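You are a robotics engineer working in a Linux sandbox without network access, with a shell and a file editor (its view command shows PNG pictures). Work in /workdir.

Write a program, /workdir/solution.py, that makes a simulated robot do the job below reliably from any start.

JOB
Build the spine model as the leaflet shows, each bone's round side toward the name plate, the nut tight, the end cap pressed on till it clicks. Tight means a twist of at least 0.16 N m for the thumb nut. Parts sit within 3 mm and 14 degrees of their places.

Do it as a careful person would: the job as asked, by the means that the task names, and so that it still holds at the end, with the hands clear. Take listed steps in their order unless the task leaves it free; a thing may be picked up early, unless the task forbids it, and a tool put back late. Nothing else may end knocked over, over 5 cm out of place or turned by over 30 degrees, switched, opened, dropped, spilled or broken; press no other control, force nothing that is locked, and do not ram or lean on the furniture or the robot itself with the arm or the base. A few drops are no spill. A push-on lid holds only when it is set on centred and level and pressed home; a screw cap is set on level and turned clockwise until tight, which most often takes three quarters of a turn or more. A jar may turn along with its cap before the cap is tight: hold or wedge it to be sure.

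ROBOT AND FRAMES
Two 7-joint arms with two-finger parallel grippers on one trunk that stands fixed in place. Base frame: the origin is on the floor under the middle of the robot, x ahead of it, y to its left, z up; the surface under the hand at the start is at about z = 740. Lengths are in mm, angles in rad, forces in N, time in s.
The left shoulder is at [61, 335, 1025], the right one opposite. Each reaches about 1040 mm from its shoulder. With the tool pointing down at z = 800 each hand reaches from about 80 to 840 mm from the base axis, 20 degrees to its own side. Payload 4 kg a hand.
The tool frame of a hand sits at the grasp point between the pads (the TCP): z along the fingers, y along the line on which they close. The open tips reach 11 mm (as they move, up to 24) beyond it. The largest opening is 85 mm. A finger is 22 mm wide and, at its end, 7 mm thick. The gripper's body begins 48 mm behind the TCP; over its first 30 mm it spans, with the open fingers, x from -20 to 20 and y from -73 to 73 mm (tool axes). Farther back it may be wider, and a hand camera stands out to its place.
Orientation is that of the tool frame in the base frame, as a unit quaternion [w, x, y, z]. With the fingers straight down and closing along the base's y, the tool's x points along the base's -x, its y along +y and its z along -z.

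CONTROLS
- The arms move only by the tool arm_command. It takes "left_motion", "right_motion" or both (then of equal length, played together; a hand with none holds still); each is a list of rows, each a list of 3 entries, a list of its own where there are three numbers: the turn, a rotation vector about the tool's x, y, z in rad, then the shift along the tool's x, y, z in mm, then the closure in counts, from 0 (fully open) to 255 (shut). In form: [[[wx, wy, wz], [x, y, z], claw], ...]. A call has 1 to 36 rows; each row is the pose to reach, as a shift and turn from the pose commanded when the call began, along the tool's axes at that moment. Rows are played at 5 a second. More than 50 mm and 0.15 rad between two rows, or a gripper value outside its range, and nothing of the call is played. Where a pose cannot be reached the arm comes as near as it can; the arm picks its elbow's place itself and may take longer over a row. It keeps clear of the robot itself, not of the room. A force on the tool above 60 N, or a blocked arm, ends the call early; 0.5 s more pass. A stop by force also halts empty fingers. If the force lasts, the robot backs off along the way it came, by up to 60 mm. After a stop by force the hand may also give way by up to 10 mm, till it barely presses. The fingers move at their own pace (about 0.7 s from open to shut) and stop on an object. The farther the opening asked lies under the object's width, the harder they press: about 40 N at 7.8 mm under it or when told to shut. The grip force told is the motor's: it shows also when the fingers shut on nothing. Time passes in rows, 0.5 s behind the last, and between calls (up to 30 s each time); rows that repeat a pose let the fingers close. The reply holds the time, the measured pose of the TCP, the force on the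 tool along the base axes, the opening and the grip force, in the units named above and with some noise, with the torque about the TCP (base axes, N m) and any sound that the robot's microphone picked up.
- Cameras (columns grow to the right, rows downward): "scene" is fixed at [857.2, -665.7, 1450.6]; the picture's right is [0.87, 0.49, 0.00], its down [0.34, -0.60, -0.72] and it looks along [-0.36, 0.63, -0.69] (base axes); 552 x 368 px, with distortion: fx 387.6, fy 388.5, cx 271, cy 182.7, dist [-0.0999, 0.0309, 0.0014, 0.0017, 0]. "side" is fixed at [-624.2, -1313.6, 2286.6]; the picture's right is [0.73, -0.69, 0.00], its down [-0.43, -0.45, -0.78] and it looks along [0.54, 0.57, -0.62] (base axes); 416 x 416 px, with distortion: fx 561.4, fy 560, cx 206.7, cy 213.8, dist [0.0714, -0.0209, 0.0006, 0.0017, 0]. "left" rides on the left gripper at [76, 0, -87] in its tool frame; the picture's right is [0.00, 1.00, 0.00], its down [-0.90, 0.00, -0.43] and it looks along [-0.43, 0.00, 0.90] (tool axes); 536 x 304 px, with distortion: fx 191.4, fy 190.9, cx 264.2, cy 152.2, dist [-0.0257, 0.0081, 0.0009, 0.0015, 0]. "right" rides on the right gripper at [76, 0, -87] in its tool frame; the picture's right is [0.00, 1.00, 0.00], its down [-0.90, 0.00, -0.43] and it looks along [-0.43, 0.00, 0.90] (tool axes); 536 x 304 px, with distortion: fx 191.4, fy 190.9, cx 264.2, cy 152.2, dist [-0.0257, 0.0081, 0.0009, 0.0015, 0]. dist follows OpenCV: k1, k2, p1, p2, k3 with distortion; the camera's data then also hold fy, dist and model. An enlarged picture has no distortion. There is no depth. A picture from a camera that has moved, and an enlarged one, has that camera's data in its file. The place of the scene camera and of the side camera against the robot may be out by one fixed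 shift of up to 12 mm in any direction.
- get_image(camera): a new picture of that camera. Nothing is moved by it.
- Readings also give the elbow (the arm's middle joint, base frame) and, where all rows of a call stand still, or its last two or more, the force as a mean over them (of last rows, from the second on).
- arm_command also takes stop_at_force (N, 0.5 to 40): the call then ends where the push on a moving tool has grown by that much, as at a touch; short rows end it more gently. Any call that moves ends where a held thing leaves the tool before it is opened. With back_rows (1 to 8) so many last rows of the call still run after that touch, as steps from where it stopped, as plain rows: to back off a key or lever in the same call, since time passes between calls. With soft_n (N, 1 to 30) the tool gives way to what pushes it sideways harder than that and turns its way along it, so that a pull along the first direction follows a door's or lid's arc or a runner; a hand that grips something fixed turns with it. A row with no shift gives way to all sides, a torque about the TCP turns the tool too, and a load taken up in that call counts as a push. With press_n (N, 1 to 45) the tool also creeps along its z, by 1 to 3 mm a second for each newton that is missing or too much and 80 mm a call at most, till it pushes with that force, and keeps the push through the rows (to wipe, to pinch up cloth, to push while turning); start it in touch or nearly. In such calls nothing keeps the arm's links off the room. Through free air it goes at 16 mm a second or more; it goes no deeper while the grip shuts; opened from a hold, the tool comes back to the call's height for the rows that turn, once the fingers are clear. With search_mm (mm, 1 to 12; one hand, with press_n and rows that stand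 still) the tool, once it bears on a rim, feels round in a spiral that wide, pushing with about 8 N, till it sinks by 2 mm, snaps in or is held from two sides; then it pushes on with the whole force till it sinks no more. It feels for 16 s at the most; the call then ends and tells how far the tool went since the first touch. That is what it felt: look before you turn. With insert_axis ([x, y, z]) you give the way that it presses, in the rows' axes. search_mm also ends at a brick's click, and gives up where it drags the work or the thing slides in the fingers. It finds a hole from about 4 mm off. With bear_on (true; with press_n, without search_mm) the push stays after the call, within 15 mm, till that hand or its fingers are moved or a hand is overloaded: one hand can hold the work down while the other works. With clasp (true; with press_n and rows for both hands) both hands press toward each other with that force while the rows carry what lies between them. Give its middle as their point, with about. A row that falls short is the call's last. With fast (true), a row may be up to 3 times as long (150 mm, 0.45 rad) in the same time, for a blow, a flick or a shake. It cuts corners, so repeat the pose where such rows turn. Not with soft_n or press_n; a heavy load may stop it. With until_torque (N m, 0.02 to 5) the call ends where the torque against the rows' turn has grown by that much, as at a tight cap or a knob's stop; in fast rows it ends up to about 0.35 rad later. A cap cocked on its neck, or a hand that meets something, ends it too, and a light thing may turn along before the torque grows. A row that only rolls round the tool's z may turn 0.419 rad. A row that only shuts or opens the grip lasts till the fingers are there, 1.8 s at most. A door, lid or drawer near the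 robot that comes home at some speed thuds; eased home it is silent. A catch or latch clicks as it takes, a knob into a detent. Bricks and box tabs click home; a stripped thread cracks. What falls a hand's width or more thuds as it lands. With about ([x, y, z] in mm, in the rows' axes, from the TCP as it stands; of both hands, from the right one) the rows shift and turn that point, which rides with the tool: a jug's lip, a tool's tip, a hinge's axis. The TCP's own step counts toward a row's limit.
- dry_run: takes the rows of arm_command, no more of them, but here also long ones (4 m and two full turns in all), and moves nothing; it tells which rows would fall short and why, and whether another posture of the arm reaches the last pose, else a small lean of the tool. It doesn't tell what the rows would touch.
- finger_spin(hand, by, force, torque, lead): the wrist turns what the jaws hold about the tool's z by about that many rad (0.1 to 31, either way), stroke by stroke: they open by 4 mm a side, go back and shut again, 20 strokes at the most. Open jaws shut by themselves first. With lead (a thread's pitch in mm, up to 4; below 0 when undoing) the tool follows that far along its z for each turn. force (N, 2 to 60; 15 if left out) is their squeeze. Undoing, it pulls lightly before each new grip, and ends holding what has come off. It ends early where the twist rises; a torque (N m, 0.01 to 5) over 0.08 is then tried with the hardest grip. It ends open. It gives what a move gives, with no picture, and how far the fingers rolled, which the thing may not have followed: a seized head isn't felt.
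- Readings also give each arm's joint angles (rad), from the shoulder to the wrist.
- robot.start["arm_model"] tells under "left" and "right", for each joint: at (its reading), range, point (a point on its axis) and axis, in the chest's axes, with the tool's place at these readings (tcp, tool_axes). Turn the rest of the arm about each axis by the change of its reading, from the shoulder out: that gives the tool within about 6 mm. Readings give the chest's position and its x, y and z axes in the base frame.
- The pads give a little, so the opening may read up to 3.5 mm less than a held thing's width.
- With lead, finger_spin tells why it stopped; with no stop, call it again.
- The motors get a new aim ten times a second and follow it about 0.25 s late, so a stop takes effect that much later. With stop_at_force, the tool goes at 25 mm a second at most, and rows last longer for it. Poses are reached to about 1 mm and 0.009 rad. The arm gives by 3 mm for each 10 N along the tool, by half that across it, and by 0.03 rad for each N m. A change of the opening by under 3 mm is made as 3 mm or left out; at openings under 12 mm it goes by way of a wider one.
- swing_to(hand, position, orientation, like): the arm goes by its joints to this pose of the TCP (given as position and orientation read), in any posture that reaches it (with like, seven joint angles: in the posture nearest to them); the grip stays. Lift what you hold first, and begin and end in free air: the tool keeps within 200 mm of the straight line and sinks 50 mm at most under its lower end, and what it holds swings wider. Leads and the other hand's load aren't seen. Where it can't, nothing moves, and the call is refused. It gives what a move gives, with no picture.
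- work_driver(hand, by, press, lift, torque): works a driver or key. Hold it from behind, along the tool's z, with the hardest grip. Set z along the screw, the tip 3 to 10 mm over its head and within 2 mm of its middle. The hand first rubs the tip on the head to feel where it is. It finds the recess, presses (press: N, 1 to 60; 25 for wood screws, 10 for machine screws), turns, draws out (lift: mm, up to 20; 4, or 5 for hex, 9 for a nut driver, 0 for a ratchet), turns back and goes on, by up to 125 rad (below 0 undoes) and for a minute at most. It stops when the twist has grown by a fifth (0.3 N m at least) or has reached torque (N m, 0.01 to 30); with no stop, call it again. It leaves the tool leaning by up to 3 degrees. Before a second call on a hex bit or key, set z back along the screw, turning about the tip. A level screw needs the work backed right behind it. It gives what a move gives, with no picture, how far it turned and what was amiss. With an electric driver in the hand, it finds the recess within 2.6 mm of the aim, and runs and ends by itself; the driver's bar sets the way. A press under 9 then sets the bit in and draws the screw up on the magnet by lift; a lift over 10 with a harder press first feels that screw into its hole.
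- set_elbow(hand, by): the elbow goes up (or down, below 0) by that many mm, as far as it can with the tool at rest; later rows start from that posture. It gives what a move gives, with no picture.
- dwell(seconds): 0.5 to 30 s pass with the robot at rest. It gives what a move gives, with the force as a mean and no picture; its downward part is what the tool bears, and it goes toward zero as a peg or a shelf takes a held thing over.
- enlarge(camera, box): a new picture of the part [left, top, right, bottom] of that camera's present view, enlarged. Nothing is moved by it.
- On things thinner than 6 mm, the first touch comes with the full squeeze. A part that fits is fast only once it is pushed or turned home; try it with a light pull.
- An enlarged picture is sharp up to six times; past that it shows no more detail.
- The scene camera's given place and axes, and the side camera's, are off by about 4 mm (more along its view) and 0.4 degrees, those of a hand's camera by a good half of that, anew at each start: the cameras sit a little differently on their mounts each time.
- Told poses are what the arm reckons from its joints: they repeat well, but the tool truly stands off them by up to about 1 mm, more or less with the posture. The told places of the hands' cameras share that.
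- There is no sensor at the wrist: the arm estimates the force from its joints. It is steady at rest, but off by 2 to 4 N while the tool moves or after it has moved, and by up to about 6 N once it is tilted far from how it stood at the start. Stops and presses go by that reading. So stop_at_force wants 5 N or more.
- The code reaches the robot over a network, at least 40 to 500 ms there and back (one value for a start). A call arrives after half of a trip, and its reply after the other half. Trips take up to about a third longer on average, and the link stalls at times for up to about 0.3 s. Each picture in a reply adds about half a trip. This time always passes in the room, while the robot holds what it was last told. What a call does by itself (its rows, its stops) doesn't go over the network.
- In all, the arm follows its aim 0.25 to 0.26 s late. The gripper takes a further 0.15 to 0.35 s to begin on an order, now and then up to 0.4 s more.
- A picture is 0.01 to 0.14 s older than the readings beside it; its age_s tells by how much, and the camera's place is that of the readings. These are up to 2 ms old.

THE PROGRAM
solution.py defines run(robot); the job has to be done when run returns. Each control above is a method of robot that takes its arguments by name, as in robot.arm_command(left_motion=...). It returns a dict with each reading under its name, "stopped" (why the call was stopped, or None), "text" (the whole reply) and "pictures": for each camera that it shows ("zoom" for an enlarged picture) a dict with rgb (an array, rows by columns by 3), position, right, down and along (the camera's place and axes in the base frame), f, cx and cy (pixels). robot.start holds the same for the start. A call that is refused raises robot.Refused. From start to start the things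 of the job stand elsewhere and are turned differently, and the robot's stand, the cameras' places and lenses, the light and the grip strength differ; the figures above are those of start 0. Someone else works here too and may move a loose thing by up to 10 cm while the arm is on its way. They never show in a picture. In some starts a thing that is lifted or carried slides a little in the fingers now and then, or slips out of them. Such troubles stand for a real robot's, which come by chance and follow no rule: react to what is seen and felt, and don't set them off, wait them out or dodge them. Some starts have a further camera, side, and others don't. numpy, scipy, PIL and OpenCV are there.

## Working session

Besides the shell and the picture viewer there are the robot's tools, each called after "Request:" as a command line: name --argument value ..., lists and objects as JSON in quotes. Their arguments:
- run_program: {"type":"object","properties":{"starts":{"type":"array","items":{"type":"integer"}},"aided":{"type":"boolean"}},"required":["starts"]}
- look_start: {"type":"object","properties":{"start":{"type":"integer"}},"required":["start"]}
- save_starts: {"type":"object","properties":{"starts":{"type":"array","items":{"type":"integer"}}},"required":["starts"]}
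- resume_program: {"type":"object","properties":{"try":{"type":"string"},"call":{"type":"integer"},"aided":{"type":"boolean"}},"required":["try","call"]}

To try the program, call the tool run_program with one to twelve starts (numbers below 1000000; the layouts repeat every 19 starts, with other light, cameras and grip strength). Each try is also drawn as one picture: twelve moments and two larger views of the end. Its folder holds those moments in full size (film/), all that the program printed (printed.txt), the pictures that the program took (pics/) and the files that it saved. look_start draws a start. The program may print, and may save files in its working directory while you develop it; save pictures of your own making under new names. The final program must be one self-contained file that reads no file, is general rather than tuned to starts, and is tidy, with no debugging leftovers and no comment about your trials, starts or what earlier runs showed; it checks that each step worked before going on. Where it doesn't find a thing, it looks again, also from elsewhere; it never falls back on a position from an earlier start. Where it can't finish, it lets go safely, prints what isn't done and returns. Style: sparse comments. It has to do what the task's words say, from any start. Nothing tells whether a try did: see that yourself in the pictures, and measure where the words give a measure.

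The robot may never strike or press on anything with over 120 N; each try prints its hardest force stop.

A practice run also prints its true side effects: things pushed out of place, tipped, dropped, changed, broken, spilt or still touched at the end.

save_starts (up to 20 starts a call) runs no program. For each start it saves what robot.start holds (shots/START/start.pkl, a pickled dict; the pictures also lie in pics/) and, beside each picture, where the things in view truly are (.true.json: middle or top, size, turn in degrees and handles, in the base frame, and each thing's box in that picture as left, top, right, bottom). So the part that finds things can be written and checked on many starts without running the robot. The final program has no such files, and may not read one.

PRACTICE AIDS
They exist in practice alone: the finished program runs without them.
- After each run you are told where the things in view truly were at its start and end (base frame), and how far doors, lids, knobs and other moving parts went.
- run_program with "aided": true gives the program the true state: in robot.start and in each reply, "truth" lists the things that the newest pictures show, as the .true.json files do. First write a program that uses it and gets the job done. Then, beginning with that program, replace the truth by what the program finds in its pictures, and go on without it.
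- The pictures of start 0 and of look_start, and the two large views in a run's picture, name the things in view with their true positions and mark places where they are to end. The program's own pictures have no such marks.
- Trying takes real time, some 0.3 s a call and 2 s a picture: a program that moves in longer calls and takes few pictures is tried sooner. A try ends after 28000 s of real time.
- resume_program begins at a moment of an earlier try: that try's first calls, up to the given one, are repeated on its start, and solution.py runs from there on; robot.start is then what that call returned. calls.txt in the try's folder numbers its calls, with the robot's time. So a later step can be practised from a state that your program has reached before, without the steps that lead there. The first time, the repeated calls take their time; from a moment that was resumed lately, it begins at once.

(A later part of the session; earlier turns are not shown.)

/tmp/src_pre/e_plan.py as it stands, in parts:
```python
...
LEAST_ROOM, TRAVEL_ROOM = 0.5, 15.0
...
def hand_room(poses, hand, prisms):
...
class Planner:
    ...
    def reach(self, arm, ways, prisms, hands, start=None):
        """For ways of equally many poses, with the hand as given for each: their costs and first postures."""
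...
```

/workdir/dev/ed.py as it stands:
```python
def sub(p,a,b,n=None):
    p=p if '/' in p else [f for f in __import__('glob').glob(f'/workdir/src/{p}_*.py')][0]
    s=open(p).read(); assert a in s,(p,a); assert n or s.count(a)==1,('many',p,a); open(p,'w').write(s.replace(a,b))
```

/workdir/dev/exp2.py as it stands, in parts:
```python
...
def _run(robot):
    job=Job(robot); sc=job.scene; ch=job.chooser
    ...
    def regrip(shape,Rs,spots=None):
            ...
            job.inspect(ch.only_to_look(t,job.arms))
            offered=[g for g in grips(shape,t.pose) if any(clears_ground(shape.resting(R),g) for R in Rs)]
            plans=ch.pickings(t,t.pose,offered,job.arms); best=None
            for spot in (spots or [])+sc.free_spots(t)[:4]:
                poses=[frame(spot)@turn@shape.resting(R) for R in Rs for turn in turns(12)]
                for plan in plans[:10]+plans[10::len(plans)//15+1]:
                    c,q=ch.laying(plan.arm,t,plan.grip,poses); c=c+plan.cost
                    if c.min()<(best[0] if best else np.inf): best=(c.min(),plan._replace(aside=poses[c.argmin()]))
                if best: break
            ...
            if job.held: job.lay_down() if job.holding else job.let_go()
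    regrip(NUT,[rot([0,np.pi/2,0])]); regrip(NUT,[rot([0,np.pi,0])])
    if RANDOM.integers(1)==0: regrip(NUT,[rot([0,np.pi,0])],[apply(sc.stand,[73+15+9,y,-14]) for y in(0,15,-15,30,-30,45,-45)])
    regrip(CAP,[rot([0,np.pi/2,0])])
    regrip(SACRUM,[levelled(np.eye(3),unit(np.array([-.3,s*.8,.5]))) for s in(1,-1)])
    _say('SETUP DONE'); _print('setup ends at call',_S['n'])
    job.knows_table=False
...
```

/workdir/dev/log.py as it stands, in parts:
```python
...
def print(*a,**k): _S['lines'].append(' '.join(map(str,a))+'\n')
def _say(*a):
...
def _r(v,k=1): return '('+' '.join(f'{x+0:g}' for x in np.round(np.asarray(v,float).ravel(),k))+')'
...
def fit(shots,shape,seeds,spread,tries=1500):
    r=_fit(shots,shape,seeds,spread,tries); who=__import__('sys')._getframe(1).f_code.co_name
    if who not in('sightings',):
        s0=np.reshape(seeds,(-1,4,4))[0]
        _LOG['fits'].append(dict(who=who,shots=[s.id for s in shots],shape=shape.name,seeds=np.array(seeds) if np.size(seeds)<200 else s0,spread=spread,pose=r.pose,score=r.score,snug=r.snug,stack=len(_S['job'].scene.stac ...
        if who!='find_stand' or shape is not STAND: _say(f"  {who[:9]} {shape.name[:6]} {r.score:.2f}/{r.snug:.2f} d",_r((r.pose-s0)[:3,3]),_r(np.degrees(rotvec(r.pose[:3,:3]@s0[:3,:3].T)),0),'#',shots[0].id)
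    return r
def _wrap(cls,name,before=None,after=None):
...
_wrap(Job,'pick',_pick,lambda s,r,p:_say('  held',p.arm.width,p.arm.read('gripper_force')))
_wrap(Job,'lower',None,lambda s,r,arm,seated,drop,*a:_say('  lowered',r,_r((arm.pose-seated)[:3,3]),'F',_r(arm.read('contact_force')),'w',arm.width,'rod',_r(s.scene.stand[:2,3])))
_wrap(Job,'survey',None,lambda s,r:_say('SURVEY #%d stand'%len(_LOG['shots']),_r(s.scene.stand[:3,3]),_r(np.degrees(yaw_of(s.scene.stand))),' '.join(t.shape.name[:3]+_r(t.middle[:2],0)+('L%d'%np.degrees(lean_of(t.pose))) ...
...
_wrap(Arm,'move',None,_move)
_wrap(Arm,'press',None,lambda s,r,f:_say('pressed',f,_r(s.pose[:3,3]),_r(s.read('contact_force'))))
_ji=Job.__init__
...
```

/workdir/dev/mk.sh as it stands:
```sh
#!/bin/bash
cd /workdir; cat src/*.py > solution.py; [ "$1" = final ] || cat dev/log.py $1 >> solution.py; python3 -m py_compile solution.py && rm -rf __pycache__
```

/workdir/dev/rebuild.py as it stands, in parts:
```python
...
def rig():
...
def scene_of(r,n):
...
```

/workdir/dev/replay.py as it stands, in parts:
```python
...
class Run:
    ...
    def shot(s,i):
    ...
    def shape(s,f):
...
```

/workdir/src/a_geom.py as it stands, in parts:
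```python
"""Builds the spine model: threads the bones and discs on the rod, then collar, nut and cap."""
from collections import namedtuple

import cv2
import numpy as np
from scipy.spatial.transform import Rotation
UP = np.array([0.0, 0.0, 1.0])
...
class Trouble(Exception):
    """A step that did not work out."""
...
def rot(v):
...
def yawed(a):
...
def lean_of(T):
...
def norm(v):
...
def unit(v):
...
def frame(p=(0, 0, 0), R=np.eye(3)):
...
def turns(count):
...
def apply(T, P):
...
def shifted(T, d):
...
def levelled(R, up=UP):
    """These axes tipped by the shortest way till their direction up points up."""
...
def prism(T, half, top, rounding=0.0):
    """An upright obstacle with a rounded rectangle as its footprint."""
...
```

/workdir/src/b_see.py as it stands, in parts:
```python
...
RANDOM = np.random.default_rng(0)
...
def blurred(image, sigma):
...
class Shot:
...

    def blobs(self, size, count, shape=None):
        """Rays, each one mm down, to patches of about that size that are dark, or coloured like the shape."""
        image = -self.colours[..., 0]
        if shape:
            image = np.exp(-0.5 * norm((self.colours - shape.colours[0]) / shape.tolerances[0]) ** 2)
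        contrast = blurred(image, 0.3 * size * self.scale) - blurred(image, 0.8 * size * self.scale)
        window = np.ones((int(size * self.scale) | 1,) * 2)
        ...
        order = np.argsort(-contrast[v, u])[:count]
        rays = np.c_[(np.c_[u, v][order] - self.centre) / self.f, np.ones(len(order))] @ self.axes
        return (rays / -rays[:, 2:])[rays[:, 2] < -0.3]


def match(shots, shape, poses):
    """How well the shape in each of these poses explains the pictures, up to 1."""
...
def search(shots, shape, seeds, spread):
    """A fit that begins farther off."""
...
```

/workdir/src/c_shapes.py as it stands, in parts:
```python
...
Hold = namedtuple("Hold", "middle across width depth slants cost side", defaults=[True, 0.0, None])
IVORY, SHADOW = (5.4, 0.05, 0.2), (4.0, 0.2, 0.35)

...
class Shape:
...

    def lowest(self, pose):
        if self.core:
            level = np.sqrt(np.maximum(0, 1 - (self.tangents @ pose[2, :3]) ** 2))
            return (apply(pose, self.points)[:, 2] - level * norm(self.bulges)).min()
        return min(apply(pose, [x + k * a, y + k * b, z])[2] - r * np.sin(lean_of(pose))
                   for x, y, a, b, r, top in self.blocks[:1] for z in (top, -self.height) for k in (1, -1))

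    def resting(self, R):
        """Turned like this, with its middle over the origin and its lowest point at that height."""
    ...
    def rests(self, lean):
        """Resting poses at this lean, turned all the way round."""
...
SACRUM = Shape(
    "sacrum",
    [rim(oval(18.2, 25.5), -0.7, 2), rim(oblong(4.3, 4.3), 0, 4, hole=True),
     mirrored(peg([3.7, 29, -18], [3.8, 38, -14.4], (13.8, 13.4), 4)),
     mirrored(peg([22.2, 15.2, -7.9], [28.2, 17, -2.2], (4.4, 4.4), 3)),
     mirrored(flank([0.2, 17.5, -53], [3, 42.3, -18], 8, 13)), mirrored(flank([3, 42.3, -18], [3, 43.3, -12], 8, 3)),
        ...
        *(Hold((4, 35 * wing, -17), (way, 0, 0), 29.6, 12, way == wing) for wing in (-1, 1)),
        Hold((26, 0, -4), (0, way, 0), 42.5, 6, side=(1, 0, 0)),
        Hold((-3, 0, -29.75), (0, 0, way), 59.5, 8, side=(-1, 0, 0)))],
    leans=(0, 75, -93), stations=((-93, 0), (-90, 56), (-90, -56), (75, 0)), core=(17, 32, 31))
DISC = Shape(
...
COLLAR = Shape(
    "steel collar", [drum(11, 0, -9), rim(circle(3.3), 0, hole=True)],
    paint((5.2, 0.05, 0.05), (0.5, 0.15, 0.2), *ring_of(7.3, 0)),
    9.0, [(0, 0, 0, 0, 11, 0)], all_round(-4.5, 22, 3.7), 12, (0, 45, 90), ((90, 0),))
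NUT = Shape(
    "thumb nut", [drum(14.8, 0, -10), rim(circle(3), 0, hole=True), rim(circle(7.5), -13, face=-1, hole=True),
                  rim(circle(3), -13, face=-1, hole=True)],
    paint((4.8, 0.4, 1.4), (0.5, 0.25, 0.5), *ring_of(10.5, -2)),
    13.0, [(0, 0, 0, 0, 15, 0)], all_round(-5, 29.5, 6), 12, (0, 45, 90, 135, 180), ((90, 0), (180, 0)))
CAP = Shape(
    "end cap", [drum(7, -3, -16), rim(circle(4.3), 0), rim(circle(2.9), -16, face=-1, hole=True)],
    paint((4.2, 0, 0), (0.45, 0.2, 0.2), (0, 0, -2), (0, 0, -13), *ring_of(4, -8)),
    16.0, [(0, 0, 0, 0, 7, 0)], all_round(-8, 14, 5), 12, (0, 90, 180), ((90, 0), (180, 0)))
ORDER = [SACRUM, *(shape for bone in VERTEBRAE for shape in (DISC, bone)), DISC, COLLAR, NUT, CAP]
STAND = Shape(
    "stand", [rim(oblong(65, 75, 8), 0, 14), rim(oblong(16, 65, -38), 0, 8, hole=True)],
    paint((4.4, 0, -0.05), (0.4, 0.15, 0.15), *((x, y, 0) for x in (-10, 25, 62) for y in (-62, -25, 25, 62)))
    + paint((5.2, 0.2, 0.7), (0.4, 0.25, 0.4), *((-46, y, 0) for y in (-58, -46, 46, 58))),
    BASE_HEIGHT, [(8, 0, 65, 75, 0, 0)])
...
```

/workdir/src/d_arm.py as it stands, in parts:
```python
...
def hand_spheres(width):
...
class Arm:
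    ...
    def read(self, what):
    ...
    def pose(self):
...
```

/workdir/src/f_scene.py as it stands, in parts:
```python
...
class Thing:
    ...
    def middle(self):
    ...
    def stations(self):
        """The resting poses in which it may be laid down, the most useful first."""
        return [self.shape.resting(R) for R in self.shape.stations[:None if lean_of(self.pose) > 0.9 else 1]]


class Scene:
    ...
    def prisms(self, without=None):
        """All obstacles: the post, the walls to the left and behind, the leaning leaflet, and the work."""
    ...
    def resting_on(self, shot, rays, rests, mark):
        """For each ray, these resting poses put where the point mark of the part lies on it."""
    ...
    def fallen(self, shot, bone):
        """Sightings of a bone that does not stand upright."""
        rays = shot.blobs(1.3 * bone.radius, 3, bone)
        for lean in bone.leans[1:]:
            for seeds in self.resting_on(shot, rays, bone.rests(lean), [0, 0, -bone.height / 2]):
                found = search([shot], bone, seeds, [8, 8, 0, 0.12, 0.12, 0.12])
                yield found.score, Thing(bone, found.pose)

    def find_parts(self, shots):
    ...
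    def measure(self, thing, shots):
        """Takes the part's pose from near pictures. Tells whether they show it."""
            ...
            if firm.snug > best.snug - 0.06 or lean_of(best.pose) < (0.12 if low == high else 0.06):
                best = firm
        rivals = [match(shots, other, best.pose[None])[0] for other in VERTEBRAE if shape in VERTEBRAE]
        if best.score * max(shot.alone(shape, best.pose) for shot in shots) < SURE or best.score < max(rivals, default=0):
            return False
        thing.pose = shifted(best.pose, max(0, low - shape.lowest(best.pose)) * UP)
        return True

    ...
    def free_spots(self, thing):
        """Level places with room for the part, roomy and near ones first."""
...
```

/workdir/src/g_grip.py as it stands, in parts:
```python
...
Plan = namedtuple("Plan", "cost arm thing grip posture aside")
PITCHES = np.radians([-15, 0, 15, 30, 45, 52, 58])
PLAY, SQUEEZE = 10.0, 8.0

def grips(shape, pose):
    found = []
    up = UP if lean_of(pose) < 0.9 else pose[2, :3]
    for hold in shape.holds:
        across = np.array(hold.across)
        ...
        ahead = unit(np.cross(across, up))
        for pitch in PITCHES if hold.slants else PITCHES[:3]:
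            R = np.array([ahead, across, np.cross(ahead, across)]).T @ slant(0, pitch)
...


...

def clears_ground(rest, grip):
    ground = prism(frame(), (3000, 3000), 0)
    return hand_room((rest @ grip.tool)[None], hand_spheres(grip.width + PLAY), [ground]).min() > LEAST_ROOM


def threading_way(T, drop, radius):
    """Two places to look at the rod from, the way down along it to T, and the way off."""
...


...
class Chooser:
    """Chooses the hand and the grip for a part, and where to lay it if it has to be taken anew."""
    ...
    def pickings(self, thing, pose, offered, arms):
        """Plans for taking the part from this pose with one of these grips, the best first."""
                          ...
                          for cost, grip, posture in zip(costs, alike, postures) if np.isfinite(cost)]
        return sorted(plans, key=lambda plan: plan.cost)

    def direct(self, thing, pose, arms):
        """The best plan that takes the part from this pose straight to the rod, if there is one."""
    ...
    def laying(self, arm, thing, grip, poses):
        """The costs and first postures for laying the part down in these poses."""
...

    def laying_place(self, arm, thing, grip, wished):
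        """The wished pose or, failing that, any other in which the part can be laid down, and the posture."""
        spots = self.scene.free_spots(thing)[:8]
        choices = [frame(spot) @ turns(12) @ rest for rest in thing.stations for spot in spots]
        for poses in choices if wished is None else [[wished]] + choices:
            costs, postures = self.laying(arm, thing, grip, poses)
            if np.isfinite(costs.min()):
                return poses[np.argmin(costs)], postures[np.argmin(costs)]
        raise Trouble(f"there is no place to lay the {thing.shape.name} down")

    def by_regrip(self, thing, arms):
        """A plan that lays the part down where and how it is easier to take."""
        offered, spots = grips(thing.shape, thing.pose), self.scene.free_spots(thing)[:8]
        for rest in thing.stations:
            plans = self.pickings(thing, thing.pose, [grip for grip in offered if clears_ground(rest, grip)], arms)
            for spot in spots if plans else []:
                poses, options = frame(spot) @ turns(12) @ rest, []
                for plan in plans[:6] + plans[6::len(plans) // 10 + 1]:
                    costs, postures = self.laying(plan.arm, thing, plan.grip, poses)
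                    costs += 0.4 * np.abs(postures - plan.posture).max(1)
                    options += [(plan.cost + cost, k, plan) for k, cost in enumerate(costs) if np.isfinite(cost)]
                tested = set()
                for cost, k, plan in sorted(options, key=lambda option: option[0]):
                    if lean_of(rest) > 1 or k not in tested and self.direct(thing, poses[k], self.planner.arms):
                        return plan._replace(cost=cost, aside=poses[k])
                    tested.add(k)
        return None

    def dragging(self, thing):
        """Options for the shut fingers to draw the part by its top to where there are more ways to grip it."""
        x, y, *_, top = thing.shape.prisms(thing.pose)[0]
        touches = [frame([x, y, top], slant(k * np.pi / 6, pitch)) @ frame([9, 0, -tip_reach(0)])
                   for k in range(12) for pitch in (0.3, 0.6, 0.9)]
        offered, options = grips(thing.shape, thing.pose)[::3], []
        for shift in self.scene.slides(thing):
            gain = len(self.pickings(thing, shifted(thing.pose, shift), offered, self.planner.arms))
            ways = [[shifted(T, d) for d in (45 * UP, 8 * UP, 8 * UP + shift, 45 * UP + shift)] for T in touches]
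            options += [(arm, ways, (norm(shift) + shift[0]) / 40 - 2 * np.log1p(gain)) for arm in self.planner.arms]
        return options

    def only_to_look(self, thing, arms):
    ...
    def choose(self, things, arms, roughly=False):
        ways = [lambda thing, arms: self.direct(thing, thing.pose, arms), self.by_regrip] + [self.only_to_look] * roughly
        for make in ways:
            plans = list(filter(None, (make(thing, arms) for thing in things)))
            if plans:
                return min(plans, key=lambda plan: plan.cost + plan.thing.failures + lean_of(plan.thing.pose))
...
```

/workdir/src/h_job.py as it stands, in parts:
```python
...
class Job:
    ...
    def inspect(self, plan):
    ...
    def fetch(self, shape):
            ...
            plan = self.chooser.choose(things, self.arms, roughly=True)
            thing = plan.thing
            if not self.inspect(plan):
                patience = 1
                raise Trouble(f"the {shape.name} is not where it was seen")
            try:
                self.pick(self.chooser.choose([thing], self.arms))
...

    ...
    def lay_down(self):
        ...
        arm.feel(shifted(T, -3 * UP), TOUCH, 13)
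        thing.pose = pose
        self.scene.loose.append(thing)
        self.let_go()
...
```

```bash
cd /workdir && export OMP_NUM_THREADS=1 OPENBLAS_NUM_THREADS=1; cat > /tmp/e4.py <<'EOF'
import sys,re; sys.path.insert(0,'dev')
from ed import sub
sub('b','''    def blobs(self, size, count, shape=None):
        """Rays, each one mm down, to patches of about that size that are dark, or coloured like the shape."""
        image = -self.colours[..., 0]
        if shape:
            image = np.exp(-0.5 * norm((self.colours - shape.colours[0]) / shape.tolerances[0]) ** 2)
''','''    def rays(self, u, v):
        """Rays through these pixels, each one mm down."""
        rays = np.c_[(np.c_[u, v] - self.centre) / self.f, np.ones(len(u))] @ self.axes
        return (rays / -rays[:, 2:])[rays[:, 2] < -0.3]

    def likeness(self, shape, slack=1.0):
        return np.exp(-0.5 * norm((self.colours - shape.colours[0]) / (slack * shape.tolerances[0])) ** 2)

    def clutter(self, shape, count):
        """Rays drawn by chance, mostly where edges of many directions crowd on the shape's colour."""
        grain = self.grain * blurred(self.likeness(shape, 2), 2 * self.scale)[..., None]
        crowd = np.abs(blurred(norm(grain), 20 * self.scale) - norm(blurred(grain, 20 * self.scale))) ** 3
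        odds = crowd.ravel().astype(float) + 1e-12
        v, u = np.unravel_index(RANDOM.choice(odds.size, count, p=odds / odds.sum()), crowd.shape)
        return self.rays(u, v)

    def blobs(self, size, count, shape=None):
        """Rays to patches of about that size that are dark, or coloured like the shape."""
        image = self.likeness(shape) if shape else -self.colours[..., 0]
''')
sub('b','''        rays = np.c_[(np.c_[u, v][order] - self.centre) / self.f, np.ones(len(order))] @ self.axes
        return (rays / -rays[:, 2:])[rays[:, 2] < -0.3]


def match''','''        return self.rays(u[order], v[order])


def match''')
sub('f','''        rays = shot.blobs(1.3 * bone.radius, 3, bone)
        for lean in bone.leans[1:]:
            for seeds in self.resting_on(shot, rays, bone.rests(lean), [0, 0, -bone.height / 2]):
                found = search([shot], bone, seeds, [8, 8, 0, 0.12, 0.12, 0.12])
                yield found.score, Thing(bone, found.pose)
''','''        rays = shot.clutter(bone, 400)
        for lean in bone.leans[1:] if len(rays) else ():
            seeds = self.resting_on(shot, rays, bone.rests(lean), bone.middle)
            found = search([shot], bone, seeds, [6, 6, 0, 0.12, 0.12, 0.12])
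            yield found.score, Thing(bone, found.pose)
''')
sub('c','''    def lowest(self, pose):
        if self.core:
            level = np.sqrt(np.maximum(0, 1 - (self.tangents @ pose[2, :3]) ** 2))
            return (apply(pose, self.points)[:, 2] - level * norm(self.bulges)).min()
''','''    def underside(self, pose):
        level = np.sqrt(np.maximum(0, 1 - (self.tangents @ pose[2, :3]) ** 2))
        return apply(pose, self.points) - np.outer(level * norm(self.bulges), UP)

    def lowest(self, pose):
        if self.core:
            return self.underside(pose)[:, 2].min()
''')
sub('c','Hold((26, 0, -4), (0, way, 0), 42.5, 6, side=(1, 0, 0))','Hold((28, 0, -2), (0, way, 0), 42.8, 9, side=(1, 0, 0))')
sub('c','Hold((-3, 0, -29.75), (0, 0, way), 59.5, 8','Hold((-3, 0, -29.75), (0, 0, way), 60.3, 8')
sub('c','(0, 45, 90), ((90, 0),))','(0, 45, 90), ON_EDGE)')
sub('c','(0, 45, 90, 135, 180), ((90, 0), (180, 0)))','(0, 45, 90, 135, 180), ON_EDGE)')
sub('c','(0, 90, 180), ((90, 0), (180, 0)))','(0, 90, 180), ON_EDGE)')
sub('c','IVORY, SHADOW =','ON_EDGE = ((-90, 0), (90, 0), (180, 0))\nIVORY, SHADOW =')
sub('f','''        return [self.shape.resting(R) for R in self.shape.stations[:None if lean_of(self.pose) > 0.9 else 1]]''',
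'''        return self.shape.stations[:None if lean_of(self.pose) > 0.9 else 1]''')
sub('f','''"""The resting poses in which it may be laid down''','''"""The ways in which it may be laid down''')
sub('f','''                best = firm
''','''                best = firm
        elif shape.core and lean_of(best.pose) > 0.9:
            ray, underside = middle - shots[0].eye, shape.underside(best.pose)
            hover = (underside[:, 2] - self.level(underside, -3)).min()
            best = fit(shots, shape, shifted(best.pose, -hover * ray / ray[2]), [2, 2, 0, 0.06, 0.06, 0.06])
''')
sub('g','''def clears_ground(rest, grip):
    ground = prism(frame(), (3000, 3000), 0)
    return hand_room((rest @ grip.tool)[None], hand_spheres(grip.width + PLAY), [ground]).min() > LEAST_ROOM
''','''def laid(shape, station, grip, spot):
    """The part at rest on the spot, turned all the way round; a round one so that the fingers close level."""
    roll = np.arctan2(*grip.tool[:2, 1]) if shape.small else 0
    return frame(spot) @ turns(12) @ shape.resting(station @ yawed(roll))


def clears_ground(shape, station, grip):
    tool, ground = laid(shape, station, grip, (0, 0, 0))[:1] @ grip.tool, prism(frame(), (3000, 3000), 0)
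    return hand_room(tool, hand_spheres(grip.width + PLAY), [ground]).min() > LEAST_ROOM
''')
sub('g','''[frame(spot) @ turns(12) @ rest for rest in thing.stations for spot in spots]''','''[laid(thing.shape, station, grip, spot) for station in thing.stations for spot in spots]''')
s=open('src/g_grip.py').read()
a=s.index('        offered, spots = grips('); b=s.index('    def dragging(')
s=s[:a]+'''        shape, spots = thing.shape, self.scene.free_spots(thing)[:8]
        for station in thing.stations:
            offered = [grip for grip in grips(shape, thing.pose) if clears_ground(shape, station, grip)]
            plans = self.pickings(thing, thing.pose, offered, arms)
            for spot in spots if plans else []:
                options, tested = [], set()
                for plan in plans[:6] + plans[6::len(plans) // 10 + 1]:
                    poses = laid(shape, station, plan.grip, spot)
                    costs, postures = self.laying(plan.arm, thing, plan.grip, poses)
                    costs += plan.cost + 0.4 * np.abs(postures - plan.posture).max(1)
                    options += [(k, plan._replace(cost=costs[k], aside=poses[k])) for k in np.flatnonzero(costs < np.inf)]
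                for k, plan in sorted(options, key=lambda option: option[1].cost):
                    if lean_of(station) > 1 or k not in tested and self.direct(thing, plan.aside, self.planner.arms):
                        return plan
                    tested.add(k)
        return None

'''+s[b:]
open('src/g_grip.py','w').write(s)
sub('h','''            thing = plan.thing
            if not self.inspect(plan):
                patience = 1
                raise Trouble(f"the {shape.name} is not where it was seen")
''','''            thing, expected = plan.thing, plan.thing.middle
            if not self.inspect(plan):
                patience = 1
                raise Trouble(f"the {shape.name} is not where it was seen")
            if norm(thing.middle - expected) > 14:
                return
''')
sub('dev/exp2.py','''any(clears_ground(shape.resting(R),g) for R in Rs)''','''any(clears_ground(shape,R,g) for R in Rs)''')
sub('dev/exp2.py','''                poses=[frame(spot)@turn@shape.resting(R) for R in Rs for turn in turns(12)]
                for plan in plans[:10]+plans[10::len(plans)//15+1]:
''','''                for plan in plans[:10]+plans[10::len(plans)//15+1]:
                    poses=np.vstack([laid(shape,R,plan.grip,spot) for R in Rs])
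''')
sub('dev/exp2.py','''regrip(NUT,[rot([0,np.pi/2,0])]);''','''regrip(NUT,[np.eye(3)],[[420,y,740.] for y in(0,-100,100,-200,200)]); regrip(NUT,[rot([0,np.pi/2,0])]);''')
sub('dev/exp2.py','''    regrip(CAP,[rot([0,np.pi/2,0])])
''','')
sub('dev/log.py',"if who not in('sightings',):","if who=='search': who=__import__('sys')._getframe(2).f_code.co_name\n    if who not in('sightings','fallen'):")
sub('dev/log.py',"if who!='find_stand' or shape is not STAND:","if who not in('<genexpr>','<listcomp>') and (who!='find_stand' or shape is not STAND):")
sub('dev/log.py',"_wrap(Job,'lower',","_wrap(Scene,'measure',None,lambda s,r,t,sh:_say('  measured',r,t.shape.name[:6],_r(t.middle),_r(t.pose[2,:3],2),round(match(sh,t.shape,t.pose[None])[0],2),'#',sh[0].id))\n_wrap(Job,'drag',lambda s,t:_say('DRAG',t.shape.name,_r(t.middle)),lambda s,r,t:_say('  to',_r(t.middle)))\n_wrap(Job,'lower',")
sub('dev/log.py',"lambda s,r,f:_say('pressed'","lambda s,r,f,*a:_say('pressed'")
EOF
python3 /tmp/e4.py; cat > dev/t26.py <<'EOF'
from rebuild import *
import time
r=Run('034_start67'); sc=scene_of(r,0)
for ids in ((79,80),(82,83),(85,86),(88,89)):
    f=[f for f in r.log['fits'] if tuple(f['shots'])==ids][0]; t=Thing(SACRUM,f['seeds'].reshape(-1,4,4)[0]); sh=[r.shot(i) for i in ids]
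    print(ids,norm(sh[0].eye-sh[1].eye).round(),t.middle.round(1),sc.measure(t,sh),t.middle.round(1),t.pose[2,:3].round(2),match(sh,SACRUM,t.pose[None]).round(2))
link,arms,pl=rig(); sc=scene_of(r,13); ch=Chooser(pl,sc)
for p in ([699,-157,749],[480,-300,740]):
    t=Thing(NUT,frame(p)@NUT.resting(rot([0,np.pi,0]))); sc.loose=[t,Thing(CAP,frame([759,-203,765]))]; t0=time.time()
    try: pn=ch.choose([t],arms); print('plan',pn.arm.name,pn.grip.tool[:3,2].round(2),pn.aside[2,:3].round(2),time.time()-t0)
    except Beyond:
        print('beyond',time.time()-t0); o=ch.dragging(t); print(time.time()-t0)
        for arm,ways,extra in o:
            c,q=pl.reach(arm,ways,sc.prisms(),[hand_spheres(0)]*4)
            if np.isfinite(c.min()): w=ways[c.argmin()]; print(arm.name,(w[2]-w[1])[:2,3].round(),round(extra,1),c.min().round(1),w[0][:3,2].round(2))
        print(time.time()-t0)
EOF
dev/py dev/t26.py
```

```text
(79, 80) 56.0 [ 660.  -282.9  769.3] True [ 665.8 -282.1  769.8] [-0.91  0.32  0.29] [0.49]
(82, 83) 56.0 [ 660.  -282.9  795.7] False [ 660.  -282.9  795.7] [0.56 0.83 0.  ] [0.08]
(85, 86) 49.0 [ 646.3 -304.2  795.5] True [ 640.7 -307.6  775.6] [ 0.99  0.1  -0.01] [0.48]
(88, 89) 50.0 [ 640.2 -306.6  778.1] True [ 637.9 -307.4  777.9] [ 0.99  0.06 -0.13] [0.45]
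beyond 0.3622770309448242
1.0857222080230713
right [40.  0.] -3.5 1.7 [ 0.    0.78 -0.62]
right [35. 20.] -2.7 1.7 [ 0.    0.78 -0.62]
right [20. 35.] -1.3 1.7 [ 0.    0.78 -0.62]
right [  0. -40.] -0.4 1.7 [ 0.    0.78 -0.62]
right [ 20. -35.] -4.0 1.7 [ 0.    0.78 -0.62]
right [ 35. -20.] -2.5 1.7 [ 0.    0.78 -0.62]
right [80.  0.] -1.4 2.9 [ 0.    0.56 -0.83]
right [69. 40.] -1.4 2.4 [ 0.    0.56 -0.83]
right [40. 69.] -2.1 2.4 [ 0.    0.78 -0.62]
right [  0. -80.] -4.5 1.7 [ 0.    0.78 -0.62]
right [ 40. -69.] -2.9 1.7 [ 0.    0.78 -0.62]
1.455251693725586
plan right [-0.2   0.76  0.62] [ 0.26 -0.97  0.  ] 0.682668924331665
```

```bash
cd /workdir && dev/mk.sh dev/exp2.py
```

```text
(no output)
```

Request:
run_program --starts '[67,8]'

```text
start 67: the program ran to its end; ended at 1646 s after 835 calls; force stops 0; side effects: none; picture: runs/035_start67/film.png
truly, at the start (base frame, mm): sacrum middle [726.0, -254.0, 780.0], turned -1.0 degrees; spinal disc middle [596.0, 1.0, 753.0], turned -78.0 degrees; red-tipped vertebra middle [728.0, 25.0, 764.0], turned -96.0 degrees; spinal disc middle [602.0, -372.0, 753.0], turned 179.0 degrees; yellow-tipped vertebra middle [783.0, -429.0, 764.0], turned 98.0 degrees; spinal disc middle [534.0, -453.0, 753.0], turned -1.0 degrees; green-tipped vertebra middle [418.0, 48.0, 755.0], turned 100.0 degrees; spinal disc middle [495.0, -109.0, 750.0], turned -169.0 degrees; blue-tipped vertebra middle [605.0, 104.0, 764.0], turned 14.0 degrees; spinal disc middle [627.0, -531.0, 744.0], turned 91.0 degrees; purple-tipped vertebra middle [753.0, 172.0, 764.0], turned 81.0 degrees; spinal disc middle [615.0, -432.0, 753.0], turned -90.0 degrees; steel collar middle [745.0, -71.0, 753.0], turned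 90.0 degrees; thumb nut middle [727.0, -129.0, 755.0], turned 111.0 degrees; spine stand middle [610.0, -133.0, 892.0], turned -90.0 degrees; spine board middle [660.0, -133.0, 750.0], turned -90.0 degrees
truly, at the end (base frame, mm): sacrum middle [609.0, -133.0, 794.0], turned -91.0 degrees; spinal disc middle [602.0, -133.0, 861.0], turned -95.0 degrees; red-tipped vertebra middle [625.0, -133.0, 847.0], turned -91.0 degrees; spinal disc middle [602.0, -132.0, 827.0], turned 88.0 degrees; yellow-tipped vertebra middle [625.0, -133.0, 881.0], turned -91.0 degrees; spinal disc middle [602.0, -133.0, 895.0], turned 89.0 degrees; green-tipped vertebra middle [625.0, -133.0, 915.0], turned -91.0 degrees; spinal disc middle [602.0, -133.0, 997.0], turned 89.0 degrees; blue-tipped vertebra middle [625.0, -133.0, 949.0], turned -92.0 degrees; spinal disc middle [602.0, -132.0, 963.0], turned -91.0 degrees; purple-tipped vertebra middle [625.0, -134.0, 982.0], turned -92.0 degrees; spinal disc middle [602.0, -133.0, 929.0], turned 89.0 degrees; steel collar middle [602.0, -133.0, 1006.0], turned 98.0 degrees; thumb nut middle [602.0, -133.0, 1018.0], turned 86.0 degrees; end cap middle [602.0, -133.0, 1035.0], turned -113.0 degrees
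laid thumb nut (-183 132 -16) 0
no plan thumb nut
no plan thumb nut
no plan thumb nut
laid sacrum (87 -151 21) 60
setup ends at call 101
calls 835 cpu 236 troubles 1 | The spine model is built.

start 8: the program ran to its end; ended at 1573 s after 813 calls; force stops 0; side effects: none; picture: runs/035_start8/film.png
truly, at the start (base frame, mm): sacrum middle [677.0, -137.0, 780.0], turned -82.0 degrees; spinal disc middle [495.0, -101.0, 753.0], turned 119.0 degrees; red-tipped vertebra middle [703.0, 162.0, 764.0], turned -170.0 degrees; spinal disc middle [390.0, -206.0, 744.0], turned -109.0 degrees; yellow-tipped vertebra middle [670.0, -299.0, 764.0], turned -96.0 degrees; spinal disc middle [469.0, -272.0, 753.0], turned -121.0 degrees; green-tipped vertebra middle [367.0, 197.0, 755.0], turned 87.0 degrees; spinal disc middle [565.0, -118.0, 753.0], turned -94.0 degrees; blue-tipped vertebra middle [572.0, 264.0, 764.0], turned 101.0 degrees; spinal disc middle [565.0, -200.0, 753.0], turned -81.0 degrees; purple-tipped vertebra middle [683.0, 293.0, 764.0], turned -79.0 degrees; spinal disc middle [530.0, -417.0, 744.0], turned -141.0 degrees; steel collar middle [741.0, 62.0, 753.0], turned 87.0 degrees; thumb nut middle [767.0, -82.0, 752.0], turned 120.0 degrees; end cap middle [749.0, 16.0, 757.0], turned -177.0 degrees; spine stand middle [560.0, 17.0, 892.0], turned -90.0 degrees
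truly, at the end (base frame, mm): sacrum middle [560.0, 18.0, 794.0], turned -90.0 degrees; spinal disc middle [552.0, 17.0, 929.0], turned 90.0 degrees; red-tipped vertebra middle [575.0, 17.0, 847.0], turned -90.0 degrees; spinal disc middle [552.0, 17.0, 861.0], turned -89.0 degrees; yellow-tipped vertebra middle [575.0, 17.0, 881.0], turned -90.0 degrees; spinal disc middle [552.0, 17.0, 895.0], turned -89.0 degrees; green-tipped vertebra middle [576.0, 17.0, 915.0], turned -90.0 degrees; spinal disc middle [552.0, 18.0, 827.0], turned -90.0 degrees; blue-tipped vertebra middle [575.0, 17.0, 949.0], turned -90.0 degrees; spinal disc middle [552.0, 17.0, 963.0], turned -90.0 degrees; purple-tipped vertebra middle [576.0, 17.0, 982.0], turned -90.0 degrees; spinal disc middle [552.0, 17.0, 997.0], turned -89.0 degrees; steel collar middle [552.0, 17.0, 1006.0], turned 98.0 degrees; thumb nut middle [552.0, 17.0, 1018.0], turned 6.0 degrees; end cap middle [552.0, 17.0, 1035.0], turned 153.0 degrees
laid thumb nut (-133 -19 -17) 0
no plan thumb nut
no plan thumb nut
no plan thumb nut
laid sacrum (125 -156 21) 60
setup ends at call 99
calls 813 cpu 244 troubles 1 | The spine model is built.
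```

```bash
cd /workdir && export OMP_NUM_THREADS=1 OPENBLAS_NUM_THREADS=1; for s in 67 8; do sed -n '/SETUP DONE/,/mount sacrum/p' runs/035_start$s/log.txt | grep -v "find_\|calibr\|  measure " | cut -c1-110 | head -24; done; cat > dev/t27.py <<'EOF'
from rebuild import *
for shape in (NUT,CAP):
  for name,R0,R in (('up>edge',np.eye(3),rot([0,np.pi/2,0])),('down>edge',rot([0,np.pi,0]),rot([0,-np.pi/2,0])),('edge>up',rot([0,np.pi/2,0]),np.eye(3))):
    pose=shape.resting(R0); G=grips(shape,pose); ground=[prism(frame(),(3000,3000),0)]; out={}
    for g in G:
        T=pose@g.tool; h=hand_spheres(g.width+PLAY); L=laid(shape,R,g,(0,0,0))[0]@g.tool; r=hand_room(L[None],h,ground)[0]
        if r.min()>-25: out[round(np.degrees(np.arcsin(T[2,0]))),round(g.cost%1,1) and 0,round(np.degrees(np.arcsin(L[2,0]))),round(float(hand_room(T[None],h,ground).min()),1),round(float(r.min()),1),int(r.argmin())]=1
    print(shape.name,name,[k[:1]+k[2:] for k in out][:14])
EOF
dev/py dev/t27.py
```

```text
[186|101] SETUP DONE
[240|143] SURVEY #54 stand (602.7 -132.3 763) (0.1) blu(605 104) red(728 26) gre(419 64) dis(536 -453) yel(785
[281|150]   measured True sacrum (736 -305.9 769.1) (-0.92 -0.25 0.3) 0.45 # 54
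[281|150] PICK sacrum right pitch 90 w 60.3 at (736 -305.9 769.1) lean 72 ASIDE
[293|155]   pick sacrum 0.28/0.46 d (0.7 0 0.3) (0 0 -1) # 56
[296|157]   held 60.9 34.5
[324|174]   measured False sacrum (736 -305.9 795.7) (0.56 -0.83 0) 0.07 # 57
Trouble: the sacrum is not where it was seen.
[367|211] SURVEY #79 stand (602.6 -131.5 763) (0) red(728 26) blu(605 105) gre(419 65) dis(536 -452) dis(604 -
[407|218]   measured True sacrum (701.6 -288.7 775.8) (0.99 0.09 -0.05) 0.46 # 79
[407|218] PICK sacrum right pitch 63 w 42.8 at (701.6 -288.7 775.8) lean 93 ASIDE
[419|223]   pick sacrum 0.29/0.55 d (0.1 -0.6 0.4) (0 0 0) # 81
[423|225]   held 42.9 42.2
[437|231]   touch (-0.2 0 3.6) (1.1 -0.7 2.4)
[453|243]   measured True sacrum (701.8 -287 778.7) (0 0 1) 0.54 # 82
[453|243] PICK sacrum right pitch 45 w 29.6 at (701.8 -287 778.7) lean 0 
[465|248]   pick sacrum 0.53/0.62 d (0.8 0.9 -0.2) (0 0 1) # 84
[469|250]   held 30.0 41.9
[484|260]   in_hand sacrum 0.58/0.63 d (-1 1.4 -0.2) (0 0 1) # 87
[484|260]   in_hand sacrum 0.59/0.66 d (-1.1 1.7 -1) (1 -1 0) # 87
[501|265]   lowered True (-0.4 0 -1.6) F (-0.6 -0.8 3.6) w 29.7 rod (602.2 -134.2)
[505|269]   mount sacrum 0.41/0.49 d (-0.5 -0.4 -0.6) (0 0 0) # 88
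[169|99] SETUP DONE
[219|140] SURVEY #54 stand (552.6 19.2 763) (0.5) gre(368 198) red(703 163) blu(573 265) pur(683 294) yel(671 
[258|146]   measured True sacrum (632.6 -108.5 769.4) (-0.9 0.32 0.3) 0.5 # 54
[268|152]   measured True sacrum (632.3 -108.5 770.5) (-0.91 0.33 0.27) 0.51 # 56
[268|152] PICK sacrum right pitch 90 w 60.3 at (632.3 -108.5 770.5) lean 74 ASIDE
[280|157]   pick sacrum 0.40/0.51 d (0 1.2 0.5) (0 0 0) # 58
[284|159]   held 60.0 20.7
[297|164]   touch (0.5 -0.8 5.1) (-0.2 0.3 -0.7)
[306|173]   measured True sacrum (698.5 -129.2 770) (-0.9 0.33 0.28) 0.49 # 59
[306|173] PICK sacrum right pitch 90 w 60.3 at (698.5 -129.2 770) lean 73 ASIDE
[324|180]   pick sacrum 0.26/0.50 d (0.5 0.2 0.4) (0 0 0) # 61
[328|182]   held 60.0 21.0
[356|199]   measured False sacrum (698.5 -129.2 795.7) (0.56 0.83 0) 0.01 # 62
Trouble: the sacrum is not where it was seen.
[404|237] SURVEY #84 stand (552.7 18.4 763) (0.1) gre(367 198) blu(573 265) red(704 163) dis(495 -99) yel(671 
[442|243]   measured True sacrum (679.9 -157.7 774.6) (1 0.08 -0.01) 0.49 # 84
[442|243] PICK sacrum right pitch 105 w 42.8 at (679.9 -157.7 774.6) lean 90 ASIDE
[454|248]   pick sacrum 0.39/0.54 d (0.2 -0.5 0.1) (0 0 1) # 86
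[458|250]   held 42.8 20.2
[474|262]   measured True sacrum (681.3 -156.1 775.7) (1 0.07 -0.05) 0.47 # 87
[474|262] PICK sacrum right pitch 108 w 42.8 at (681.3 -156.1 775.7) lean 93 ASIDE
[487|267]   pick sacrum 0.41/0.51 d (-0.3 -0.3 0.1) (0 0 1) # 89
[491|269]   held 42.8 20.1
[507|281]   measured True sacrum (680.4 -157.7 775.3) (1 -0.07 -0.02) 0.46 # 90
thumb nut up>edge [(-15, 75, 3.7, -18.6, 30), (-15, 75, 6.1, -22.1, 30)]
thumb nut down>edge [(-15, 75, 0.7, -18.6, 30), (-15, 75, 3.1, -22.1, 30)]
thumb nut edge>up [(38, -45, -0.5, -5.4, 2), (38, -45, 1.6, -5.4, 2), (43, -38, -0.6, -4.9, 2), (43, -38, 1.5, -4.3, 2), (47, -32, -0.7, -4.4, 2), (47, -32, 1.3, -3.3, 2), (43, -45, 5.1, -5.4, 2), (43, -45, 7.4, -5.4, 2), (50, -38, 5.0, -4.9, 2), (50, -38, 7.3, -4.3, 2), (55, -32, 4.8, -4.4, 2), (55, -32, 7.1, -3.3, 2), (45, -45, 11.1, -5.4, 2), (45, -45, 13.5, -5.4, 2)]
end cap up>edge []
end cap down>edge []
end cap edge>up [(38, -45, -4.2, -5.9, 2), (38, -45, -2.4, -5.9, 2), (43, -38, -4.2, -5.2, 2), (43, -38, -2.5, -4.7, 2), (47, -32, -4.3, -4.5, 2), (47, -32, -2.6, -3.6, 2), (43, -45, -0.4, -5.9, 2), (43, -45, 1.5, -5.9, 2), (50, -38, -0.5, -5.2, 2), (50, -38, 1.5, -4.7, 2), (55, -32, -0.6, -4.5, 2), (55, -32, 1.4, -3.6, 2), (45, -45, 3.6, -5.9, 2), (45, -45, 5.6, -5.9, 2)]
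```

```bash
cd /workdir && export OMP_NUM_THREADS=1 OPENBLAS_NUM_THREADS=1; cat > /tmp/e5.py <<'EOF'
import sys,re; sys.path.insert(0,'dev')
from ed import sub
s=open('src/g_grip.py').read()
a=s.index('def laid('); b=s.index('def threading_way(')
s=s[:a]+'''def laid(shape, station, grip):
    """The part at rest in this station, or just so much higher that the hand clears the ground.

    A round part is turned so that the fingers close level.
    """
    pose = shape.resting(station @ yawed(np.arctan2(*grip.tool[:2, 1]) * shape.small))
    room = hand_room((pose @ grip.tool)[None], hand_spheres(grip.width + PLAY), [prism(frame(), (3000, 3000), 0)])
    return shifted(pose, max(0, LEAST_ROOM + 0.1 - room.min()) * UP)


'''+s[b:]
a=s.index('    def laying_place('); b=s.index('    def dragging(')
s=s[:a]+'''    def laying_place(self, arm, thing, grip, wished):
        """The wished pose or, failing that, any other in which the part can be laid down, and the posture."""
        rests = [laid(thing.shape, station, grip) for station in thing.stations]
        choices = [frame(spot) @ turns(12) @ rest for rest in rests if thing.shape.lowest(rest) < LEAST_FALL
                   for spot in self.scene.free_spots(thing)[:8]]
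        for poses in choices if wished is None else [[wished]] + choices:
            costs, postures = self.laying(arm, thing, grip, poses)
            if np.isfinite(costs.min()):
                return poses[np.argmin(costs)], postures[np.argmin(costs)]
        raise Trouble(f"there is no place to lay the {thing.shape.name} down")

    def regrips(self, thing, pose, station, arms):
        """Plans that take the part from this pose and lay it down in the station, the best first."""
        shape, spots = thing.shape, self.scene.free_spots(thing)[:8]
        offered = [grip for grip in grips(shape, pose) if shape.lowest(laid(shape, station, grip)) < LEAST_FALL]
        plans = self.pickings(thing, pose, offered, arms)
        for spot in spots if plans else []:
            options = []
            for plan in plans[:6] + plans[6::len(plans) // 10 + 1]:
                rest = laid(shape, station, plan.grip)
                poses = frame(spot) @ turns(12) @ rest
                costs, postures = self.laying(plan.arm, thing, plan.grip, poses)
                costs += plan.cost + 0.4 * np.abs(postures - plan.posture).max(1) + 0.3 * shape.lowest(rest)
                options.append([plan._replace(cost=cost, aside=aside) for cost, aside in zip(costs, poses)])
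            best = [min(same_turn, key=BY_COST) for same_turn in zip(*options)]
            yield from sorted((plan for plan in best if np.isfinite(plan.cost)), key=BY_COST)

    def by_regrip(self, thing, pose, arms, stations):
        """A plan that lays the part down where and how it is easier to take, or so that it tips onto a better side."""
        both = self.planner.arms
        for k, station in enumerate(stations):
            for plan in islice(self.regrips(thing, pose, station, arms), 12 if k else None):
                if (not grips(thing.shape, plan.aside) or self.direct(thing, plan.aside, both)
                        or self.by_regrip(thing, plan.aside, both, stations[:k])):
                    return plan
        return None

'''+s[b:]
open('src/g_grip.py','w').write(s)
sub('g','PLAY, SQUEEZE = 10.0, 8.0','PLAY, SQUEEZE, LEAST_FALL = 10.0, 8.0, 7.0\nBY_COST = attrgetter("cost")')
sub('g','LEAST_FALL','SAFE_FALL',n=1)
sub('g','sorted(plans, key=lambda plan: plan.cost)','sorted(plans, key=BY_COST)')
sub('g','''        ways = [lambda thing, arms: self.direct(thing, thing.pose, arms), self.by_regrip] + [self.only_to_look] * roughly
        for make in ways:
            plans = list(filter(None, (make(thing, arms) for thing in things)))
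''','''        ways = [lambda thing: self.direct(thing, thing.pose, arms),
                lambda thing: self.by_regrip(thing, thing.pose, arms, thing.stations),
                lambda thing: roughly and self.only_to_look(thing, arms)]
        for make in ways:
            plans = list(filter(None, map(make, things)))
''')
sub('a','from collections import namedtuple\n','from collections import namedtuple\nfrom itertools import islice\nfrom operator import attrgetter\n')
sub('dev/exp2.py','''any(clears_ground(shape,R,g) for R in Rs)''','''any(shape.lowest(laid(shape,R,g))<3 for R in Rs)''')
sub('dev/exp2.py','''np.vstack([laid(shape,R,plan.grip,spot) for R in Rs])''','''np.vstack([frame(spot)@turns(12)@x for R in Rs for x in [laid(shape,R,plan.grip)] if shape.lowest(x)<3])''')
sub('dev/exp2.py','''regrip(NUT,[rot([0,np.pi/2,0])]);''','''regrip(NUT,[rot([0,s*np.pi/2,0]) for s in(1,-1)]);''')
sub('dev/exp2.py','''shape.lowest(laid(shape,R,g))<3''','''shape.lowest(laid(shape,R,g))<7''')
sub('dev/exp2.py','''shape.lowest(x)<3''','''shape.lowest(x)<7''')
sub('dev/exp2.py','''    regrip(SACRUM,[levelled(np.eye(3),unit(np.array([-.3,s*.8,.5]))) for s in(1,-1)])
''','''    for s in (COLLAR,CAP): regrip(s,[np.eye(3)],[[420,y,740.] for y in(0,-100,100,-200,200)]); regrip(s,[rot([0,k*np.pi/2,0]) for k in(1,-1)])
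''')
EOF
python3 /tmp/e5.py; cat > dev/t28.py <<'EOF'
from rebuild import *
import time
link,arms,pl=rig(); r=Run('035_start67')
for shape,n,leans in((SACRUM,0,(75,-93)),(COLLAR,12,(90,)),(NUT,13,(90,180)),(CAP,14,(90,180))):
  sc=scene_of(r,n); ch=Chooser(pl,sc)
  for lean in leans:
    out=[]
    for k in range(8):
        while 1:
            p=RANDOM.uniform([330,-450,0],[790,200,0]); p[2]=sc.level(p,shape.radius)[0]
            if p[2]<760: break
        t=Thing(shape,frame(p,yawed(RANDOM.uniform(0,7)))@shape.resting(rot([0,np.radians(lean),0]))); sc.loose=[t]; t0=time.time()
        try: pn=ch.choose([t],arms); o='rod' if pn.aside is None else f'{np.degrees(lean_of(pn.aside)):.0f}'+'t'*(not grips(shape,pn.aside))
        except Beyond: o=f'BEYOND{p[:2].round()}'
        out.append(f'{o}({time.time()-t0:.0f}s)')
    print(shape.name,lean,*out,flush=True)
EOF
dev/py dev/t28.py
```

```text
sacrum 75 BEYOND[ 724. -428.](1s) BEYOND[439. -51.](1s) BEYOND[569. 177.](1s) BEYOND[387. 197.](1s) BEYOND[ 759. -304.](1s) BEYOND[788. -84.](0s) BEYOND[ 493. -259.](1s) BEYOND[640.  46.](1s)
sacrum -93 93(1s) 0(0s) 0(0s) 0(0s) 0(0s) 0(0s) 0(0s) 0(0s)
steel collar 90 BEYOND[629. 145.](27s) BEYOND[ 483. -190.](29s) BEYOND[518. -71.](29s) BEYOND[505.  63.](30s) BEYOND[638. 120.](27s) BEYOND[ 655. -340.](24s) BEYOND[486.  68.](27s) BEYOND[746. -30.](25s)
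thumb nut 90 rod(1s) rod(1s) rod(1s) rod(1s) rod(1s) rod(1s) 90(1s) rod(0s)
thumb nut 180 90(2s) 90(2s) 90(2s) 90(1s) 90(2s) 90(1s) 90(2s) 90(2s)
end cap 90 rod(0s) 90(2s) 90(1s) rod(0s) rod(0s) 90(1s) 90(1s) rod(0s)
end cap 180 BEYOND[ 453. -287.](14s) BEYOND[598.  -8.](13s) BEYOND[ 392. -198.](12s) BEYOND[ 452. -114.](12s) BEYOND[703. -44.](10s) BEYOND[353. 171.](12s) BEYOND[ 341. -363.](12s) BEYOND[ 700. -423.](11s)
```

```bash
cd /workdir && export OMP_NUM_THREADS=1 OPENBLAS_NUM_THREADS=1; cat > /tmp/e6.py <<'EOF'
import sys,re; sys.path.insert(0,'dev')
from ed import sub
sub('g','10.0, 8.0, 7.0','10.0, 8.0, 12.0')
sub('g','PITCHES = np.radians([-15, 0, 15, 30, 45, 52, 58])','PITCHES = np.radians([-15, 0, 15, 30, 45, 52, 58, 64, -35, -48])')
sub('g','''    up = UP if lean_of(pose) < 0.9 else pose[2, :3]
''','''    up, count = (UP, 7) if lean_of(pose) < 0.9 else (pose[2, :3], None)
''')
sub('g','''PITCHES if hold.slants else PITCHES[:3]''','''PITCHES[:count if hold.slants else 3]''')
sub('g','''                if (not grips(thing.shape, plan.aside) or self.direct(thing, plan.aside, both)
                        or self.by_regrip(thing, plan.aside, both, stations[:k])):
''','''                tips = abs(station[2, 1]) > 0.5
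                if tips or self.direct(thing, plan.aside, both) or self.by_regrip(thing, plan.aside, both, stations[:k]):
''')
sub('c','(-90, 56), (-90, -56)','(-90, 62), (-90, -62)')
sub('h','''        thing.pose = pose
        self.scene.loose.append(thing)''','''        thing.pose = shifted(pose, (self.scene.level(pose[:3, 3])[0] - thing.shape.lowest(pose)) * UP)
        self.scene.loose.append(thing)''')
sub('dev/t28.py',"'t'*(not grips(shape,pn.aside))","f'/{np.degrees(np.arcsin(pn.aside[2,1])):.0f}'*(shape is SACRUM)+f'+{shape.lowest(pn.aside)-sc.level(pn.aside[:3,3])[0]:.0f}'")
sub('dev/exp2.py','<7','<12',n=1)
EOF
python3 /tmp/e6.py; dev/py dev/t28.py
```

```text
sacrum 75 90/62+0(0s) 90/-62+0(0s) 90/-62+0(0s) 90/-62+0(0s) 90/62+0(0s) 90/-62+0(0s) 90/-62+1(0s) 90/-62+0(0s)
sacrum -93 0/0+0(1s) 0/0+0(1s) 0/0+0(0s) 0/0+0(1s) 0/0+0(1s) 93/0+0(1s) 0/0+0(0s) 0/0+0(1s)
steel collar 90 BEYOND[654. 175.](68s) BEYOND[ 737. -147.](3s) BEYOND[ 581. -225.](65s) BEYOND[753. 118.](71s) BEYOND[ 565. -320.](71s) BEYOND[ 660. -357.](66s) BEYOND[577. 109.](75s) BEYOND[364. 113.](67s)
thumb nut 90 90+0(1s) rod(1s) rod(0s) rod(0s) rod(0s) rod(0s) rod(0s) rod(0s)
thumb nut 180 90+0(1s) 90+0(1s) 90+0(1s) 90+0(1s) 90+0(0s) 90+0(1s) 90+0(1s) 90+0(1s)
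end cap 90 90+0(1s) rod(0s) rod(0s) rod(0s) 90+0(1s) 90+0(1s) rod(0s) rod(0s)
Still running in the background as job /tmp/bash_jobs.1000/2e4b7b01e316 (pid 7765).
```

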